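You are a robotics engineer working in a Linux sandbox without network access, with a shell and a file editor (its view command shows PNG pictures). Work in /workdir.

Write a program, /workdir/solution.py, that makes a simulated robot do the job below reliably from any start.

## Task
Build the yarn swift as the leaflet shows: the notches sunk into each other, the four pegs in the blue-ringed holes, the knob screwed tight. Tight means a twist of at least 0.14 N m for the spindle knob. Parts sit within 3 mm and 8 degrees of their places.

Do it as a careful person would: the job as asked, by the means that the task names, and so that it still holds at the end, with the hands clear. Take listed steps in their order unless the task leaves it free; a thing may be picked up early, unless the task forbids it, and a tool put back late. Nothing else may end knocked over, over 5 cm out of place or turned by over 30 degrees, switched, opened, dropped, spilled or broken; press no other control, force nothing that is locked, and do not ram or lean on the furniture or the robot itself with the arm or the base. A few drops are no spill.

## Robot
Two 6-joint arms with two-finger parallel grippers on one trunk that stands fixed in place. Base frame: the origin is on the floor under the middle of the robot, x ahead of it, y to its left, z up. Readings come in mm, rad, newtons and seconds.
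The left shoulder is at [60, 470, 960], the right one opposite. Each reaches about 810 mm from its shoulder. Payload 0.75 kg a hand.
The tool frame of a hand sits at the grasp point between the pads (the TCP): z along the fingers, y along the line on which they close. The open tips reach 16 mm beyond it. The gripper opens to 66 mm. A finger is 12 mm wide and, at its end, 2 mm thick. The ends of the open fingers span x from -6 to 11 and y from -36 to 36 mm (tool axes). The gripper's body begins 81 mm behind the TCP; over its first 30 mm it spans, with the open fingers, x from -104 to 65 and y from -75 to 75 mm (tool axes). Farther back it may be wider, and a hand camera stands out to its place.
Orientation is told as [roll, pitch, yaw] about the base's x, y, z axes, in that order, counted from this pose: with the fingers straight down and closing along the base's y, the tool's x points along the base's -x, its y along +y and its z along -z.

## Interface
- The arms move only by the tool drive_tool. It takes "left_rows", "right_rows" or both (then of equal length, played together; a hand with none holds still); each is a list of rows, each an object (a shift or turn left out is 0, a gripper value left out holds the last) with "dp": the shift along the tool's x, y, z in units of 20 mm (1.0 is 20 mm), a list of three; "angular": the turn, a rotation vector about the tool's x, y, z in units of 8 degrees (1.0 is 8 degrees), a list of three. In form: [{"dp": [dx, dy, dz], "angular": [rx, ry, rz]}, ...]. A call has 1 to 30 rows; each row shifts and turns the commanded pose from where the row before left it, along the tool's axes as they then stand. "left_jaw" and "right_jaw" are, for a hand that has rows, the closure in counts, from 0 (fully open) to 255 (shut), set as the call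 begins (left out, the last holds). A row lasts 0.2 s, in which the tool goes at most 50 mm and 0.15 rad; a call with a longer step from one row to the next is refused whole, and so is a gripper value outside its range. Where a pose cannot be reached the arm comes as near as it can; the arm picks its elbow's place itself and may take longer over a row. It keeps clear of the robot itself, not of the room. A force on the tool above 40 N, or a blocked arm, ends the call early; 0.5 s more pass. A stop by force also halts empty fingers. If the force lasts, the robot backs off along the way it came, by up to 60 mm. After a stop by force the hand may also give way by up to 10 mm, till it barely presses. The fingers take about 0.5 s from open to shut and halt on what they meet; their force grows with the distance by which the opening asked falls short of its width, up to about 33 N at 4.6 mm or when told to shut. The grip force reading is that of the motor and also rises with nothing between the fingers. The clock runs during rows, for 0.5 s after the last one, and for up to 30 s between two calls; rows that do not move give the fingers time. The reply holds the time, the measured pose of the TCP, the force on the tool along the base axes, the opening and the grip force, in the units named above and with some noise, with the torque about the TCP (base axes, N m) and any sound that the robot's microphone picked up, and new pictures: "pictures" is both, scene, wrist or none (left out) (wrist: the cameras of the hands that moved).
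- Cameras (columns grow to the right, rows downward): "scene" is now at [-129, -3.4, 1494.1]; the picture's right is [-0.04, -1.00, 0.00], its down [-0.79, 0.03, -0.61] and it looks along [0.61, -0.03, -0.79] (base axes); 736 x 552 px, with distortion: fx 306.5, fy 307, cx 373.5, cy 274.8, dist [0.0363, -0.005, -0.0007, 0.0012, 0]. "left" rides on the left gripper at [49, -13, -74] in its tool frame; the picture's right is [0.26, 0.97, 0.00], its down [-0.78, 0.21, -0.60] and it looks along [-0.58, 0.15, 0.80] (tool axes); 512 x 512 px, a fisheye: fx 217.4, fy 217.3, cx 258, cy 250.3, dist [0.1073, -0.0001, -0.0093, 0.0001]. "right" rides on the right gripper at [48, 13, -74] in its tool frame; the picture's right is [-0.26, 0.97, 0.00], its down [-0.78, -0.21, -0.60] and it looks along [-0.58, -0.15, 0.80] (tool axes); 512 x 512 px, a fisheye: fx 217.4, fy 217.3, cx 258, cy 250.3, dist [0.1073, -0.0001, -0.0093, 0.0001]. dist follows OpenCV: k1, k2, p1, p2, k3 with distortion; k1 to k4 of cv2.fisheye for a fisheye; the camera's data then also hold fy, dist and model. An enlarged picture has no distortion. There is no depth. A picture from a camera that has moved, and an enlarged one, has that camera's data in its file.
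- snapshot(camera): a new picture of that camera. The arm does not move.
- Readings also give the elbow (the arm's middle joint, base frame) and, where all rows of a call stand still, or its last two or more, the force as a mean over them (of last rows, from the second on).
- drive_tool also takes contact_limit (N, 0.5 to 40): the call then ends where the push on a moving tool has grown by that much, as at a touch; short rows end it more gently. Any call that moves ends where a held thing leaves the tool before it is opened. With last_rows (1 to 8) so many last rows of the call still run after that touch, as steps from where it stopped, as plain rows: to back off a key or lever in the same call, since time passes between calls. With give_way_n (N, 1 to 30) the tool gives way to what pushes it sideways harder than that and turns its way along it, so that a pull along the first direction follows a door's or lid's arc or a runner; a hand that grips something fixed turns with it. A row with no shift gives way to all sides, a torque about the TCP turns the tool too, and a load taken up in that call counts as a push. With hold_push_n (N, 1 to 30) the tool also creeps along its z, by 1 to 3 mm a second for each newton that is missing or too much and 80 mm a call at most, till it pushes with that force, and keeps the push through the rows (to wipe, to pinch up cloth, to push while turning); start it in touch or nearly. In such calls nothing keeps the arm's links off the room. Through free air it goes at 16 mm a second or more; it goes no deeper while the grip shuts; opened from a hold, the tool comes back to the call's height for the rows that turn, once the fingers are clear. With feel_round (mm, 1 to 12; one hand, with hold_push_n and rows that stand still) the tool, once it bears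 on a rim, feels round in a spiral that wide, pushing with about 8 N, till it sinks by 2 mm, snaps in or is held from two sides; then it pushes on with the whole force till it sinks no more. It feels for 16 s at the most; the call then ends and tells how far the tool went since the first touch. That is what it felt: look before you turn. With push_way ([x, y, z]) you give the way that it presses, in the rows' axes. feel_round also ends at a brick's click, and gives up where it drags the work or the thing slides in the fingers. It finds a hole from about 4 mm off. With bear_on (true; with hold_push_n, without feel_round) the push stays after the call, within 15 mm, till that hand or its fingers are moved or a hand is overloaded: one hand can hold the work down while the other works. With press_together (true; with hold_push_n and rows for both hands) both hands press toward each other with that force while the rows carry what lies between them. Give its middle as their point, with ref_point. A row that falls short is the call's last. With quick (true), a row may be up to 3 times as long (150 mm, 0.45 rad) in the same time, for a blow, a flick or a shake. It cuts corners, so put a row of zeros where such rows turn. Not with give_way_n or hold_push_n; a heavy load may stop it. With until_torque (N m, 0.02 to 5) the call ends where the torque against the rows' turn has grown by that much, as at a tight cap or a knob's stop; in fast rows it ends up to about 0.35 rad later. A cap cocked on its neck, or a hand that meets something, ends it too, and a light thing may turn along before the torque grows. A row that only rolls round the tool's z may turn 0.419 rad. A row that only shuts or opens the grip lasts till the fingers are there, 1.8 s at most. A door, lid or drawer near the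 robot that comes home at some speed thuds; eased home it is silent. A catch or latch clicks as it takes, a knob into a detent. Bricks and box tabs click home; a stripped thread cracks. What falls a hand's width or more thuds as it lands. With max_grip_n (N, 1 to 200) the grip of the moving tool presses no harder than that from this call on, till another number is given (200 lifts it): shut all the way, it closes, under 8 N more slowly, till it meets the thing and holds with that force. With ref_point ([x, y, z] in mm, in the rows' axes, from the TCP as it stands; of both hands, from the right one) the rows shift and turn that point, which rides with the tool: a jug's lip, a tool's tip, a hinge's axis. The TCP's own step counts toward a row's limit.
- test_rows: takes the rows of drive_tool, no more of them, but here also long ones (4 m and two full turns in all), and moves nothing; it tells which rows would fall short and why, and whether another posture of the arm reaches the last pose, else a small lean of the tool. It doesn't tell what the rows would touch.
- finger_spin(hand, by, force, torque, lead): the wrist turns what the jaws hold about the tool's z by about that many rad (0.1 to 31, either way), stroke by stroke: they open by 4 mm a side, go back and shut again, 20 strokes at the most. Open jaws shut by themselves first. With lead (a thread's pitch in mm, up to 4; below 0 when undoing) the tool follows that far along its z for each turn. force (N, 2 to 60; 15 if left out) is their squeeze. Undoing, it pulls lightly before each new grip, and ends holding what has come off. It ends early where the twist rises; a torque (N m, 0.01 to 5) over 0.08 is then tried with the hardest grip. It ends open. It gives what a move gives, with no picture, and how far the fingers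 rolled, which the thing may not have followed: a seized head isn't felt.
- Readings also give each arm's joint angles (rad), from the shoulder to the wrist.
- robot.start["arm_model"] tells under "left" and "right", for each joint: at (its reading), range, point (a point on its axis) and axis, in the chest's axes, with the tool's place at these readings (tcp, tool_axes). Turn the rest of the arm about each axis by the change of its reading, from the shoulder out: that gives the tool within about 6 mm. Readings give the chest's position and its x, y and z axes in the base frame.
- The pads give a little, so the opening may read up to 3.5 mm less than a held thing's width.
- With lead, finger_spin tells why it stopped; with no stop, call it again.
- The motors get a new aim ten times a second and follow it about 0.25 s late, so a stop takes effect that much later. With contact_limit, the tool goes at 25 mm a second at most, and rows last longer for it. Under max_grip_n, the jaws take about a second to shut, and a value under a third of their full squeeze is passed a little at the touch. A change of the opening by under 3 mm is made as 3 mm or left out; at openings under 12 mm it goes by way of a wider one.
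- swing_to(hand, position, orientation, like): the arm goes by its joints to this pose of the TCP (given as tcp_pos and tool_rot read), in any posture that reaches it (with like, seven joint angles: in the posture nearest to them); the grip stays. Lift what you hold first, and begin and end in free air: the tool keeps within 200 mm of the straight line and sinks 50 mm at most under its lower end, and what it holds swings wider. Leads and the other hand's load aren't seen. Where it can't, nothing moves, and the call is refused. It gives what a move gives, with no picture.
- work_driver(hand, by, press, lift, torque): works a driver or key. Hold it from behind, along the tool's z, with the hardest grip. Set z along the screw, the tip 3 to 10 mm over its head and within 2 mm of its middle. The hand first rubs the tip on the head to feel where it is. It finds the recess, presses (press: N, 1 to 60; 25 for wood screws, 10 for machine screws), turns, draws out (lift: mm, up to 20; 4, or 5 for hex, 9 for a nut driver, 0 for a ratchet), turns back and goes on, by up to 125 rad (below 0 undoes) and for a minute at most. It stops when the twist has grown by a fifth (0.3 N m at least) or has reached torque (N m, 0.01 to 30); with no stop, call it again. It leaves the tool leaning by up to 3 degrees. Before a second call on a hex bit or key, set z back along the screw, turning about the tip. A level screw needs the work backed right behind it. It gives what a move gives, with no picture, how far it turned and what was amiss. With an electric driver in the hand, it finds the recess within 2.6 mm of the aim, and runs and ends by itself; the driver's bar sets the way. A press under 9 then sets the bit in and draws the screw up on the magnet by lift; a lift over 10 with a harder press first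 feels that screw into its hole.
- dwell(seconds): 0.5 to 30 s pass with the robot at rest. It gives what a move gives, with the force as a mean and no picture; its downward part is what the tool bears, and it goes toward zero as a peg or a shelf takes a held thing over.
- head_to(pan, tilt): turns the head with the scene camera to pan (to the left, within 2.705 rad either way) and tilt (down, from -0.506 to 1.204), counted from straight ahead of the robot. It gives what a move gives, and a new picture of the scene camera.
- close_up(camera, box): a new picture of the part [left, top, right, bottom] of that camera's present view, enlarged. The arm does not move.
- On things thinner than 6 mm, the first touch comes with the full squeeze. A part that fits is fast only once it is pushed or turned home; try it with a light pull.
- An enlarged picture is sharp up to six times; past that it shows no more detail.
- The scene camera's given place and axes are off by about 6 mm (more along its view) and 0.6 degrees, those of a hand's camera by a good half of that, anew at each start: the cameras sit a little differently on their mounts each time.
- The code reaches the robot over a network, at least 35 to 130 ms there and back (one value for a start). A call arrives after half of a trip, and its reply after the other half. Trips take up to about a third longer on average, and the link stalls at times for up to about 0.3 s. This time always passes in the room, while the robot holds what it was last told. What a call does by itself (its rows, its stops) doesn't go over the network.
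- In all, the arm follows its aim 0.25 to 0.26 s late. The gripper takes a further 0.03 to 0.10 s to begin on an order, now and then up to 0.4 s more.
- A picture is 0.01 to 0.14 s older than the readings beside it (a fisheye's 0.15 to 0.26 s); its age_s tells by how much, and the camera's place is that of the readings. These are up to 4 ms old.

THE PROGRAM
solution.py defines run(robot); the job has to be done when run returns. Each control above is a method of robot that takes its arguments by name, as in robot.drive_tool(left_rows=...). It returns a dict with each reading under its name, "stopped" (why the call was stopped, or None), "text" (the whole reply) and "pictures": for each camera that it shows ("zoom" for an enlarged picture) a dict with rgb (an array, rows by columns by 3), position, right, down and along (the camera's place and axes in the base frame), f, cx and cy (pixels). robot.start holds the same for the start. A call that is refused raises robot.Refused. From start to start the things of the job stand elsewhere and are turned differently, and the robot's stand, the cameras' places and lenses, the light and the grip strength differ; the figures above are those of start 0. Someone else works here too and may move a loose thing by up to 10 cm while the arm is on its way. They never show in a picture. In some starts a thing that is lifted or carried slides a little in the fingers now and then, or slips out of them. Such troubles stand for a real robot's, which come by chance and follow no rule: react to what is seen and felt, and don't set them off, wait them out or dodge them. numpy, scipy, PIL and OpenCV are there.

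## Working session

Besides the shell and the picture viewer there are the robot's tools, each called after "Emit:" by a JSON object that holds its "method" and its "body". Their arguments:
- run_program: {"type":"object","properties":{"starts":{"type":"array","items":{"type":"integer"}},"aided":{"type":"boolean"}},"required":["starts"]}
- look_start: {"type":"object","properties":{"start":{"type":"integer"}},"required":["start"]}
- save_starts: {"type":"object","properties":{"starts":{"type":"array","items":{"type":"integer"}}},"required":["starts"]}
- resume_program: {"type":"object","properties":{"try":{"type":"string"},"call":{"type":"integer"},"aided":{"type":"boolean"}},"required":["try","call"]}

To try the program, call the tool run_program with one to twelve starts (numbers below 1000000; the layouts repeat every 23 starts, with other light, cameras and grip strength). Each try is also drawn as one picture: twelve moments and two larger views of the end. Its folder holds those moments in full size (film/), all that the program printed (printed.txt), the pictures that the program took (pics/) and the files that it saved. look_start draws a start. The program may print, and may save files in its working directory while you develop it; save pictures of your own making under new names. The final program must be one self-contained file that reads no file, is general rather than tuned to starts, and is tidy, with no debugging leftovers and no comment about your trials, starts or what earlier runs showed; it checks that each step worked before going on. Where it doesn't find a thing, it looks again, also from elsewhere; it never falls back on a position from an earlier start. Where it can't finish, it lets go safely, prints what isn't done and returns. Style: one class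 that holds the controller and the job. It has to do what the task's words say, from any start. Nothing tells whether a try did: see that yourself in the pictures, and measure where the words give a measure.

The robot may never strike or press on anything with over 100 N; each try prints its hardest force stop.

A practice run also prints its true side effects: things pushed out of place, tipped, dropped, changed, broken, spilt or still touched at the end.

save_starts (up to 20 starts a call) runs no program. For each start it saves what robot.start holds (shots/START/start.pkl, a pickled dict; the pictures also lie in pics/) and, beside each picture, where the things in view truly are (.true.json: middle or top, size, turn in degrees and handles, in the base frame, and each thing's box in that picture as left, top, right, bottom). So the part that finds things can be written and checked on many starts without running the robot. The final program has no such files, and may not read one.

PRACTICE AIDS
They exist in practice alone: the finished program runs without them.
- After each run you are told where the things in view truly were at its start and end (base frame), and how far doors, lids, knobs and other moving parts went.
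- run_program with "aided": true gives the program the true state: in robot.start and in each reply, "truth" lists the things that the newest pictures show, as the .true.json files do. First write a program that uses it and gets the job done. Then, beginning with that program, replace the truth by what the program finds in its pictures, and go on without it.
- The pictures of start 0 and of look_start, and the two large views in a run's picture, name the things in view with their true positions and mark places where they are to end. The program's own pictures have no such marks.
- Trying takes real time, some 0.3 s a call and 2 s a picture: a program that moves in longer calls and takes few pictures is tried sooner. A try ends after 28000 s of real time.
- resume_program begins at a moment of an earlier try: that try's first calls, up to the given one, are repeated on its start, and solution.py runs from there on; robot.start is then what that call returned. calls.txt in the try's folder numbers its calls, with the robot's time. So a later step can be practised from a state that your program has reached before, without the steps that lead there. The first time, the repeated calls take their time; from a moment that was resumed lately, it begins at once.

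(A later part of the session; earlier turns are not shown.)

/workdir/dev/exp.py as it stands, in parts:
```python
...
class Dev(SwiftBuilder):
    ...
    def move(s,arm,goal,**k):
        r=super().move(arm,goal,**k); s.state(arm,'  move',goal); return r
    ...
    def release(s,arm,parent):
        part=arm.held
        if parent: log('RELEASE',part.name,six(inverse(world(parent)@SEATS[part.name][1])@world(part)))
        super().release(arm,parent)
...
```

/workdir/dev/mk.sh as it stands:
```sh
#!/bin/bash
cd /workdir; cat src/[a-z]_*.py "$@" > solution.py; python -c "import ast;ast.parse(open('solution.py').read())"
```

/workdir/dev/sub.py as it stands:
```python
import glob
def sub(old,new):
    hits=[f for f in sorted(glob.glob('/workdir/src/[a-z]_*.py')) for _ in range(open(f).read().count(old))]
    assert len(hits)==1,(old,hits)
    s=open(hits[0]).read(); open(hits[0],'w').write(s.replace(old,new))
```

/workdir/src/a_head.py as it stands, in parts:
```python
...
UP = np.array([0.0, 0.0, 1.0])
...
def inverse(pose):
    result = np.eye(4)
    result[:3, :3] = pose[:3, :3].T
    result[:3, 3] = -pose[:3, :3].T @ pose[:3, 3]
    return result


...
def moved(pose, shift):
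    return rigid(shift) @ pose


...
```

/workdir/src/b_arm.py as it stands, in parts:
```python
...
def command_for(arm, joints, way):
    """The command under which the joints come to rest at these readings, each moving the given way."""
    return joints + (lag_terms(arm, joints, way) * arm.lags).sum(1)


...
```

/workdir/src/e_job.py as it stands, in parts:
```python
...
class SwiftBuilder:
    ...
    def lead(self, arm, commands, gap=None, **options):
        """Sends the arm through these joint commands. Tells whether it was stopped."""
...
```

```bash
cd /workdir && sed -n 300,570p src/f_job.py; cat dev/exp.py
```

```text
                break
            cross.pose = flat(0, 0, 0, -np.clip(off, -0.15, 0.15)) @ cross.pose
            self.move(arm, world(parent) @ sunk @ inverse(arm.held.pose), step=6, free=False)

    def lower(self, arm, parent, seat, entry):
        """Lowers the held part over the spindle or into its hole, backing off and aiming anew where it catches."""
        part, offset = arm.held, np.eye(4)
        end = -4.5 if is_peg(part) and parent is not self.block else drop_of(part)

        def goal(height):
            return world(parent) @ moved(seat @ offset, height * UP) @ inverse(part.pose)

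        def now():
            return inverse(world(parent) @ seat) @ world(part)

        def sinks():
            height = now()[2, 3]
            while height > end + 3:
                stride = 6 if is_stick(part) and height > entry - 4 else 9 if height > entry - 16 else 14
                start, target = height, max(height - stride, end - 2)
                self.move(arm, goal(target), step=4, free=False)
                height = now()[2, 3]
                if height > start - 0.35 * (start - target) and height > end + 3:
                    return False
            return np.hypot(*now()[:2, 3]) < 8

        self.travel(arm, goal(entry + 20))
        level = entry
        for attempt, (x, y, yaw) in enumerate(PROBES):
            self.look_at(arm, parent if is_peg(part) else lineage(parent)[-1])
            if level < entry - 15:
                offset = flat(*now()[:2, 3], 0, yaw * DEG)
            else:
                offset = flat(x, y, 0) if level > entry - 5 else flat(x / 2, y / 2, 0)
            self.move(arm, goal(level + 4), step=5)
            if not attempt:
                self.look(arm)
            self.settle(arm, goal(level + 4), carry(part.pose, (0, 0, 0)), 0.9)
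            if sinks():
                return
            for lift in (-4, -4, 14):
                if is_peg(part) and now()[2, 3] < entry - 6:
                    self.twist(arm, moved(world(part), lift * UP))
                    if lift < 0 and sinks():
                        return
            level = entry if is_stick(part) else now()[2, 3]
            self.rise(arm, level + 6 - now()[2, 3], step=5, free=False)
        raise Setback(f'the {part.name} does not go down')

    def press_home(self, arm, part):
        """Presses a notched bar down with the fingertips on both sides of the spindle; tells how high it stays."""
        top = world(part)[2, 3] + part.top

        def above():
            return carry(arm.hand.pose, TIPS)[:, 2].min() - top

        self.rise(arm, 8 + drop_of(part) - above())
        self.set_gap(arm, 19)
        place = moved(arm.hand.pose, -above() * UP)
        for _ in range(4):
            height = above()
            self.move(arm, moved(place, max(height - 16, -7) * UP), step=5, free=False)
            if above() < 2 or above() > height - 2:
                break
        return above()

    def roll(self, arm, angle, pace, **options):
        """Turns the wrist alone to this angle. Tells whether it was stopped."""
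        rolls = np.linspace(arm.command[5], angle, int(abs(angle - arm.command[5]) / pace) + 2)[1:]
        return self.lead(arm, [np.r_[arm.command[:5], roll] for roll in rolls], **options)

    def stroke(self, arm, hub, angle, pace, press, torque):
        """Rolls the wrist while pressing down as if the hand had to go press mm below the hub.

        Tells whether the twist has grown to the given torque."""
        low, high = (command_for(arm, readings_for(arm, moved(hub, -depth * UP)), 0)[:5] for depth in (press, 0))
        self.lead(arm, [np.r_[low, arm.command[5]]])
        if self.roll(arm, angle, pace, until_torque=torque):
            return True
        self.lead(arm, [np.r_[high, arm.command[5]]])
        return False

    def screw_tight(self, arm, knob):
        """Turns the gripped knob down till it is tight. The hand's push keeps the swift from turning along."""
        start = hub = arm.hand.pose
        snug = False
        for _ in range(24):
            if arm.joints[5] > STROKE / 2 - 0.3:
                self.set_gap(arm, width_of(knob) + 12)
                self.roll(arm, -STROKE / 2, 0.38)
                self.look_at(arm, self.foot)
                hub = moved(start, carry(world(knob), (0, 0, 14 + PINCH[2])) - start[:3, 3])
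                self.settle(arm, hub, np.zeros(3), 1.5)
                self.set_gap(arm, 0)
                if arm.gap < 25:
                    self.missing.add(knob.name)
                    raise Setback('the fingers missed the knob')
            before = arm.joints[5]
            if not snug:
                snug = self.stroke(arm, hub, STROKE / 2, 0.25, 17, SNUG)
            elif self.stroke(arm, hub, before + 0.7, 0.04, 24, TIGHT):
                return
            else:
                snug = False
            knob.pose = flat(0, 0, max(knob.pose[2, 3] - (arm.joints[5] - before) / (2 * np.pi), 78))
        raise Setback('the knob does not get tight')

    # ------------------------------------------------------------ the steps

    def get_ready(self):
        for arm in self.arms:
            self.anchor(arm)
        self.survey()
        for arm in self.arms:
            self.calibrate(arm)
        self.stand.pose = rigid(np.mean([arm.errors[2, :3] for arm in self.arms], 0))
        self.look_for_missing()

    def lay_long_foot(self):
        """Lays the long foot where both hands can work on it."""
        for arm in self.arms:
            if arm.held and arm.held is not self.foot:
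                self.set_aside(arm.held)
        if not self.holder(self.foot):
            self.site = self.choose_site()
            self.clear_site()
            for part in self.loose_parts():
                if not is_bar(part) and not is_stick(part) and self.onward_cost(part, part.pose) > 7:
                    self.set_aside(part)
        if np.abs((self.site - world(self.foot))[:3] / (0.05, 0.05, 0.05, 8)).max() > 1:
            if self.plan(self.foot, self.site).cost > 12:
                self.set_aside(self.foot)
            plan = self.plan(self.foot, self.site)
            self.take(self.foot, plan)
            self.set_down(plan.arm, self.site)

    def mount(self, part):
        """Brings a part to its seat and sees that it sits there."""
        parent, seat, entry = SEATS[part.name]
        parent, self.site = self.parts[parent], self.foot.pose
        if is_bar(part) and not self.holder(part):
            self.clear_site(-10, part)
        if is_peg(part):
            self.choose_peg(part, world(parent) @ seat)
        if part.name == 'knob' and part.parent is parent:
            plan = self.easiest_grip(part, True)
            self.grasp(part, plan)
            arm = plan.arm
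        else:
            arm = self.fetch(part, world(parent) @ seat)
            seat = seat @ self.best_turn(arm, world(parent) @ seat)
            self.lower(arm, parent, seat, entry)
        if is_peg(part):
            self.wedge(arm, parent, seat)
        if part.name == 'knob':
            if arm.held:
                arm.held, part.parent, part.pose = None, parent, moved(seat, drop_of(part) * UP)
            self.screw_tight(arm, part)
            self.set_gap(arm, width_of(part) + 12)
        else:
            self.release(arm, parent)
        part.pose = seat
        if part.name in ('short foot', 'upper arm'):
            self.press_home(arm, part)
        self.rise(arm, 45)
        if not self.sits(self.watch(arm, self.foot)[0], part, 1.5 if is_peg(part) else 2.8):
            raise Setback(f'the {part.name} does not sit in its place')
        if part.name == 'post':
            self.align_eye(arm, part)

    def align_eye(self, arm, post):
        """Looks down on the post and turns it in its hole till its eye stands along the foot."""
        for _ in range(4):
            self.rise(arm, 80)
            turn = eye_turn(self.watch(arm, self.foot)[0], post)
            if abs(turn) < 4 * DEG:
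                return
            plan = self.easiest_grip(post)
            self.grasp(post, plan)
            arm, place = plan.arm, world(post)
            self.move(arm, place @ flat(0, 0, -1, -turn) @ inverse(place) @ arm.hand.pose, free=False)
            self.set_gap(arm, arm.gap + 13)
            self.rise(arm, 45)
        print('The eye of the post may stand a little askew.')

    def check(self):
        """With the hands clear, sees that the pegs and the post still stand in their holes."""
        self.survey()
        self.look_for_missing()
        for part in filter(is_stick, self.parts.values()):
            if part.name in self.missing or not carries(self.foot, part):
                self.done.discard(part.name)
                raise Setback(f'the {part.name} has left its place')

    def recover(self):
        """Gets the hands clear after a setback and brings the model up to date."""
        for arm in self.arms:
            if arm.shut and not arm.held:
                self.set_gap(arm, arm.gap + 12)
            if arm.hand.pose[2, 3] < 880:
                self.move(arm, moved(arm.hand.pose, 20 * self.way_out(arm.hand.pose, arm.gap)), free=False)
                self.rise(arm, min(900 - arm.hand.pose[2, 3], 90), free=False)
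            self.anchor(arm)
        self.survey()
        self.look_for_missing()
        self.done -= {part.name for part in self.parts.values() if is_stick(part) and not carries(self.foot, part)}
        for bar in filter(is_bar, self.things()):
            if bar.name in self.unsure and not self.is_holding():
                self.inspect(bar)
            if self.is_toppled(bar):
                self.hand_over(bar)
                self.unsure.add(bar.name)
                self.set_aside(bar)
                self.inspect(bar)
            if self.is_toppled(bar):
                raise Setback(f'the {bar.name} still lies on a wrong side')

    def next_step(self):
        return next((step for step in STEPS if step not in self.done), None)

    def do(self, step):
        needed = [name for name in (step, 'long foot') if name in self.missing]
        if step == 'overview':
            self.get_ready()
        elif needed:
            raise Setback(f'the {needed[0]} is not to be seen')
        elif step == 'long foot':
            self.lay_long_foot()
        elif step == 'final check':
            self.check()
        else:
            self.mount(self.parts[step])

    def build(self):
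        """Takes the steps in their order, each of them again after a setback."""
        setbacks, upset = dict.fromkeys(STEPS, 0), False
        while self.next_step() and setbacks[self.next_step()] < PATIENCE:
            step = self.next_step()
            try:
                if upset:
                    self.recover()
                else:
                    self.do(step)
                    self.done.add(step)
                upset = False
            except (Setback, self.robot.Refused) as setback:
                print(f'{step}: {setback}')
                setbacks[step], upset = setbacks[step] + 1, True
        self.leave()

    def leave(self):
        """Lets go of everything, takes the hands away and tells what is not done."""
        for arm, attempt in itertools.product(self.arms, range(3)):
            try:
                if arm.held and (attempt or is_stick(arm.held)):
                    self.put_back(arm)
                elif arm.held:
                    self.set_aside(arm.held)
                elif arm.shut:
                    self.set_gap(arm, arm.gap + 12)
                self.park(arm)
            except (Setback, self.robot.Refused) as setback:
                print(f'The {arm.side} hand is not clear: {setback}')
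        undone = [step for step in STEPS if step not in self.done]
        print('Not done: ' + ', '.join(undone) if undone else 'The swift is built.')


def run(robot):
    SwiftBuilder(robot).build()


import pickle, time, os, traceback
from PIL import Image
np.set_printoptions(precision=2, suppress=True, linewidth=220)
def overlay(pic,bodies,s=1.5,reach=2):
    e=expected_edges(pic,bodies,narrow=8); off,cl=measure_edges(pic,e,reach)
    im=cv2.resize(pic['rgb'],None,fx=s,fy=s,interpolation=cv2.INTER_CUBIC).copy()
    for p,o,c in zip(e.pixels,off,cl):
        col=(0,255,255) if c>0.2 and abs(o)<1.3 else ((255,0,255) if c>0.2 else (255,0,0))
        cv2.circle(im,tuple(int(round(v)) for v in (p+0.5)*s-0.5),1,col,-1)
    return im
def F(v,n=1): return '['+' '.join(f'{x:.{n}f}' for x in v)+']'
def six(T): return F(twist_of(T)*[1,1,1,57.3,57.3,57.3])
class Spy:
    def __init__(s,robot): s.r=robot; s.n=0; s.start=robot.start; s.Refused=robot.Refused; s.truth=None; s.last=robot.start
    def __getattr__(s,name):
        def call(**k):
            s.n+=1; r=getattr(s.r,name)(**k)
            if r.get('truth'): s.truth=r['truth']
            if 'left_tcp_pos' in r: s.last=r
            odd=[l[:220] for l in r.get('text','').split('\n') if l.strip() and not l.startswith(('left_','right_','chest','head','t:','left j','right j'))]
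            if odd and name in ('drive_tool','swing_to','test_rows'): log('  !',name,odd)
            return r
        return call
OUT=None; SPY=None; PICS=True
def log(*a): print(f'[{SPY.n}]',*a,file=OUT,flush=True)
class Dev(SwiftBuilder):
    def look(s,arm,loose=None,picture=None):
        picture=picture or s.snapshot(arm); before=arm.hand.pose; P={p.name:p.pose for p in s.things()}
        r=super().look(arm,loose,picture)
        names=[p.name for p in (loose,arm.held) if p and p.name in P]
        if s.parts['lower arm'].parent is s.foot and 'lower arm' in P: names.append('lower arm')
        log('look',arm.side,'hand',six(inverse(before)@arm.hand.pose),*[f'| {n} {r[n]:.2f} {six(inverse(P[n])@s.parts[n].pose)}' for n in dict.fromkeys(names)],'' if names else {n:round(float(v),2) for n,v in r.items() if v>0})
        if PICS: Image.fromarray(overlay(picture,s.scenery())).save(f'o{SPY.n:03d}.jpg',quality=85)
        return r
    def locate(s,picture,part):
        p=part.pose; r=super().locate(picture,part)
        if r[0]>0.45 or part.parent is not None: log('  locate',part.name,part.parent and part.parent.name,F(r,2),six(inverse(p)@part.pose),'at',F(world(part)[:3,3],0))
        return r
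    def survey(s):
        pic=super().survey(); log('SURVEY missing',s.missing,'cpu',round(time.process_time()))
        if PICS: Image.fromarray(overlay(pic,s.scenery(),1)).save(f's{SPY.n:03d}.jpg',quality=85)
        return pic
    def state(s,arm,tag,goal=None):
        r=SPY.last; h=arm.side
        log(tag,'' if goal is None else F(np.r_[arm.hand.pose[:3,3]-goal[:3,3],turn_of(arm.hand.pose@inverse(goal))*57.3]),'F',F(r[h+'_wrist_force'],0),'gap',arm.gap,*(['h',F((inverse(s.goal())@world(arm.held))[:3,3])] if arm.held and getattr(s,'goal',None) else []))
    def move(s,arm,goal,**k):
        r=super().move(arm,goal,**k); s.state(arm,'  move',goal); return r
    def lower(s,arm,parent,seat,entry):
        s.goal=lambda:world(parent)@seat; n=SPY.n
        try: super().lower(arm,parent,seat,entry)
        finally: s.goal=None; log('LOWERED',SPY.n-n,'calls')
    def travel(s,arm,goal,gap=None):
        super().travel(arm,goal,gap); s.state(arm,'travel',goal)
    def set_gap(s,arm,gap):
        r=super().set_gap(arm,gap); s.state(arm,'  gap'); return r
    def grasp(s,part,plan):
        if plan.cost<1e9: log('TAKE',part.name,plan.arm.side,'cost',round(plan.cost,1),'at',F(carry(plan.grip,PINCH),0),'z',F(plan.grip[:3,2],2),'cpu',round(time.process_time()))
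        r=super().grasp(part,plan)
        if r[2]<np.linalg.norm(r): log('WAY',F(r))
        return r
    def stroke(s,arm,*a,**k):
        r=super().stroke(arm,*a,**k); log('  stroke',a[1:],'q6',round(arm.joints[5],2),'tcp',F((inverse(world(s.foot))@arm.hand.pose)[:3,3]),'M',SPY.last[arm.side+'_moment'][2],'F',SPY.last[arm.side+'_wrist_force'][2]); return r
    def press_home(s,*a):
        r=super().press_home(*a); log('PRESSED',round(r,1)); return r
    def follow_turns(s,pic):
        f=s.foot.pose; super().follow_turns(pic); log('TURNS',six(inverse(f)@s.foot.pose),round(yaw_of(s.parts['lower arm'].pose)/DEG,1))
    def inspect(s,bar):
        z=bar.pose[2,:3]; super().inspect(bar); log('INSPECT',bar.name,F(z),'->',F(bar.pose[2,:3]))
    def twist(s,arm,place): log('TWIST'); super().twist(arm,place)
    def follow_slide(s,arm,*a):
        h=arm.hold; super().follow_slide(arm,*a)
        if arm.hold is not h: log('SLIDE',arm.held.name,six(rigid(-PINCH)@arm.hold@inverse(h)@rigid(PINCH)))
    def release(s,arm,parent):
        part=arm.held
        if parent: log('RELEASE',part.name,six(inverse(world(parent)@SEATS[part.name][1])@world(part)))
        super().release(arm,parent)
    def choose_site(s):
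        t=time.process_time(); r=super().choose_site(); log('SITE',six(r),'from',six(s.foot.pose),round(time.process_time()-t,1)); return r
    def choose_spot(s,part,*a):
        t=time.process_time(); r=super().choose_spot(part,*a); log('SPOT',part.name,round(r.cost,1),six(r.spot) if r.cost<1e9 else '',round(time.process_time()-t,1)); return r
    def do(s,step):
        keep(s,f'c{SPY.n}'); log('STEP',step,'t',SPY.last['t'])
        try: super().do(step)
        except Exception as e: log('SETBACK',repr(e)); raise
    def recover(s):
        keep(s,f'c{SPY.n}'); log('RECOVER')
        try: super().recover()
        except Exception as e: log('SETBACK',repr(e)); raise
    def leave(s):
        super().leave(); log('END',[k for k in STEPS if k not in s.done],'t',SPY.last['t'],'cpu',round(time.process_time()),'arms',round(yaw_of(s.parts['lower arm'].pose)/DEG,1))
    def zoom(s,point,size=60):
        w=s.robot.snapshot(camera='scene')['pictures']['scene']; u,v=project(w,carry(inverse(s.head.pose),[point]))[0][0]
        z=s.robot.close_up(camera='scene',box=[u-size,v-size*.75,u+size,v+size*.75])['pictures']['zoom']
        Image.fromarray(z['rgb']).save(f'z{SPY.n:03d}.jpg',quality=92)
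def begin(robot):
    global OUT,SPY
    OUT=open('out.txt','w'); SPY=Spy(robot); return Dev(SPY)
def keep(b,name):
    if PICS: pickle.dump({k:v for k,v in b.__dict__.items() if k not in('robot','goal')},open(name+'.pkl','wb'))
def resume(robot,folder,n):
    global OUT,SPY
    OUT=open('out.txt','w'); SPY=Spy(robot); SPY.n=n; b=Dev.__new__(Dev); b.__dict__.update(pickle.load(open(f'/workdir/runs/{folder}/c{n}.pkl','rb'))); b.robot=SPY
    for name,new in kit().items():
        old=b.parts[name]; old.__dict__.update({k:v for k,v in new.__dict__.items() if k not in('pose','parent')})
    b.__dict__.setdefault('homes',{}); b.__dict__.setdefault('unsure',set())
    for a in b.arms: a.__dict__.setdefault('forearm',frame('forearm', [box('unknown', -50, a.lengths[2] + 40, -50, 50, -50, 50)]))
    for a in b.arms: a.__dict__.setdefault('held_gap',a.gap)
    return b
def truth(b,arm,tag,*names):
    r=b.robot.snapshot(camera=arm.side if arm else 'scene')
    log('TRUTH',tag,*[f"| {t['name'][:10]} {F(t['centre'],0)} y{t['yaw']:.0f} t{t['tilt']}" for t in r.get('truth') or [] if any(n in t['name'] for n in names)])
def run(robot):
    begin(robot).build()
_eye_turn=eye_turn
def eye_turn(picture,post):
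    r=_eye_turn(picture,post); log('EYE',round(r/DEG,1),'model yaw',round(yaw_of(world(post))/DEG,1))
    pickle.dump((dict(picture,camera=SimpleNamespace(pose=world(picture['camera']),parent=None)),world(post)),open(f'eye{SPY.n}.pkl','wb')); return r
```

```bash
cd /workdir && grep -E "^\[(13[0-9]|14[0-9]|15[0-2])\]" runs/061_start152/out.txt | grep -v locate | cut -c1-300 | head -40; cat dev/x14.py
```

```text
[130] look left hand [0.0 0.1 0.1 -0.0 -0.0 0.0] | upper arm 0.96 [-0.3 -0.1 -0.5 -0.1 -0.1 -0.2] 
[131] travel [-0.5 0.3 -2.1 0.6 0.6 -0.1] F [2 -2 -3] gap 29.3
[133] travel [-1.6 -0.8 -2.5 -0.4 0.3 -0.1] F [-1 -2 1] gap 54.1
[134]   move [-0.4 -0.2 -0.8 -0.1 0.2 0.0] F [-4 -2 1] gap 54.1
[135]   gap  F [-3 -3 1] gap 29.4
[136]   gap  F [3 -2 -2] gap 53.2
[137]   move [-0.3 -0.3 -0.8 0.3 -0.1 -0.3] F [2 -1 -2] gap 53.2
[139] travel [1.2 -2.8 0.6 -0.2 -0.2 -0.3] F [2 2 1] gap 53.2
[139] SPOT upper arm 13.4 [292.0 -264.0 740.0 0.0 0.0 90.0] 2.1
[141] travel [0.3 -1.3 -0.3 -0.4 0.1 -0.1] F [1 1 1] gap 29.4
[142] SLIDE upper arm [0.3 -0.0 -4.4 0.9 0.2 0.3]
[142] look right hand [0.1 1.5 -0.3 -0.2 0.0 -0.0] | upper arm 0.81 [-0.4 -0.2 4.4 -0.9 0.2 -0.3] 
[143]   move [-0.5 0.5 -1.5 -0.3 0.2 -0.2] F [-2 -2 -0] gap 29.4
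[144]   move [0.7 1.1 4.2 0.2 0.1 0.0] F [-4 -3 19] gap 29.4
[145]   ! drive_tool ['stops so far: 1, the hardest at 48 N', 'stopped in row 1 (right hand): the force on the tool passed its limit at 48 N (the readings are from after the stop); the commanded pose is now the measured one']
[146]   ! swing_to ['stops so far: 1, the hardest at 48 N']
[146]   gap  F [-0 -0 1] gap 37.8
[147]   ! drive_tool ['stops so far: 1, the hardest at 48 N']
[147]   move [0.5 1.0 0.6 0.4 0.2 0.4] F [-0 0 -3] gap 37.6
[148] look right hand [-0.1 -0.2 0.4 0.1 -0.0 0.0] | upper arm 0.73 [-0.9 -3.1 0.0 -0.0 -0.0 -0.1] 
[149]   ! drive_tool ['stops so far: 1, the hardest at 48 N']
[150]   ! drive_tool ['stops so far: 1, the hardest at 48 N']
[150] travel [-0.1 1.0 -0.3 0.2 -0.1 -0.1] F [2 2 -0] gap 65.7
[151] look right hand [-0.2 0.4 -0.2 -0.1 0.1 0.0] {'long foot': 1.0, 'spacer': 0.86, 'block': 1.0, 'post': 1.0, 'peg 1': 0.93, 'peg 2': 0.9, 'peg 3': 0.94, 'peg 4': 0.97, 'finger': 1.0}
[151] INSPECT upper arm [0.0 -0.0 1.0] -> [0.0 0.0 -1.0]
[151] RECOVER
[152]   ! swing_to ['stops so far: 1, the hardest at 48 N']
def run(robot):
    b=begin(robot); b.do('overview'); b.done.add('overview'); b.site=b.foot.pose
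    for name in ('long foot','short foot','lower arm','upper arm'):
        p=b.parts[name]; b.inspect(p)
    for name in ('short foot','upper arm'):
        p=b.parts[name]; p.pose=p.pose@rolled(p,2)
        try: b.hand_over(p); b.set_aside(p)
        except Setback as e: log('SETBACK',e)
        b.inspect(p); b.missing.add(name); b.recover()
```

```bash
cd /workdir && python - <<'E'
import sys; sys.path.insert(0,'dev')
from sub import sub
sub("""        self.move(arm, moved(spot, -1.5 * UP) @ inverse(part.pose), step=4, free=False)
        self.release(arm, None)""","""        self.move(arm, moved(spot, -1.5 * UP) @ inverse(part.pose), step=4, free=False)
        self.relax(arm)
        self.release(arm, None)""")
sub("""    def set_gap(self, arm, gap):""","""    def relax(self, arm):
        \"\"\"Takes the push off whatever the hand touches.\"\"\"
        self.lead(arm, [command_for(arm, arm.joints, 0)])

    def set_gap(self, arm, gap):""")
sub("""            except (Setback, self.robot.Refused) as setback:
                print(f'{step}: {setback}')""","""            except self.troubles as setback:
                print(f'{step}: {setback}')""")
sub("""            except (Setback, self.robot.Refused) as setback:
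                print(f'The {arm.side}""","""            except self.troubles as setback:
                print(f'The {arm.side}""")
sub("""        self.robot = robot
""","""        self.robot = robot
        self.troubles = (Setback, robot.Refused, ValueError)
""")
E
python - <<'E'
s=open('/workdir/dev/exp.py').read()
s=s.replace("""'t:','left j','right j'))]""","""'t:','left j','right j','stops so far'))]""")
open('/workdir/dev/exp.py','w').write(s)
E
dev/mk.sh dev/exp.py; df -h /workdir | tail -1; du -sh runs
```

```text
/dev/vda        252G  7.9G   74G  10% /
4.9G	runs
```

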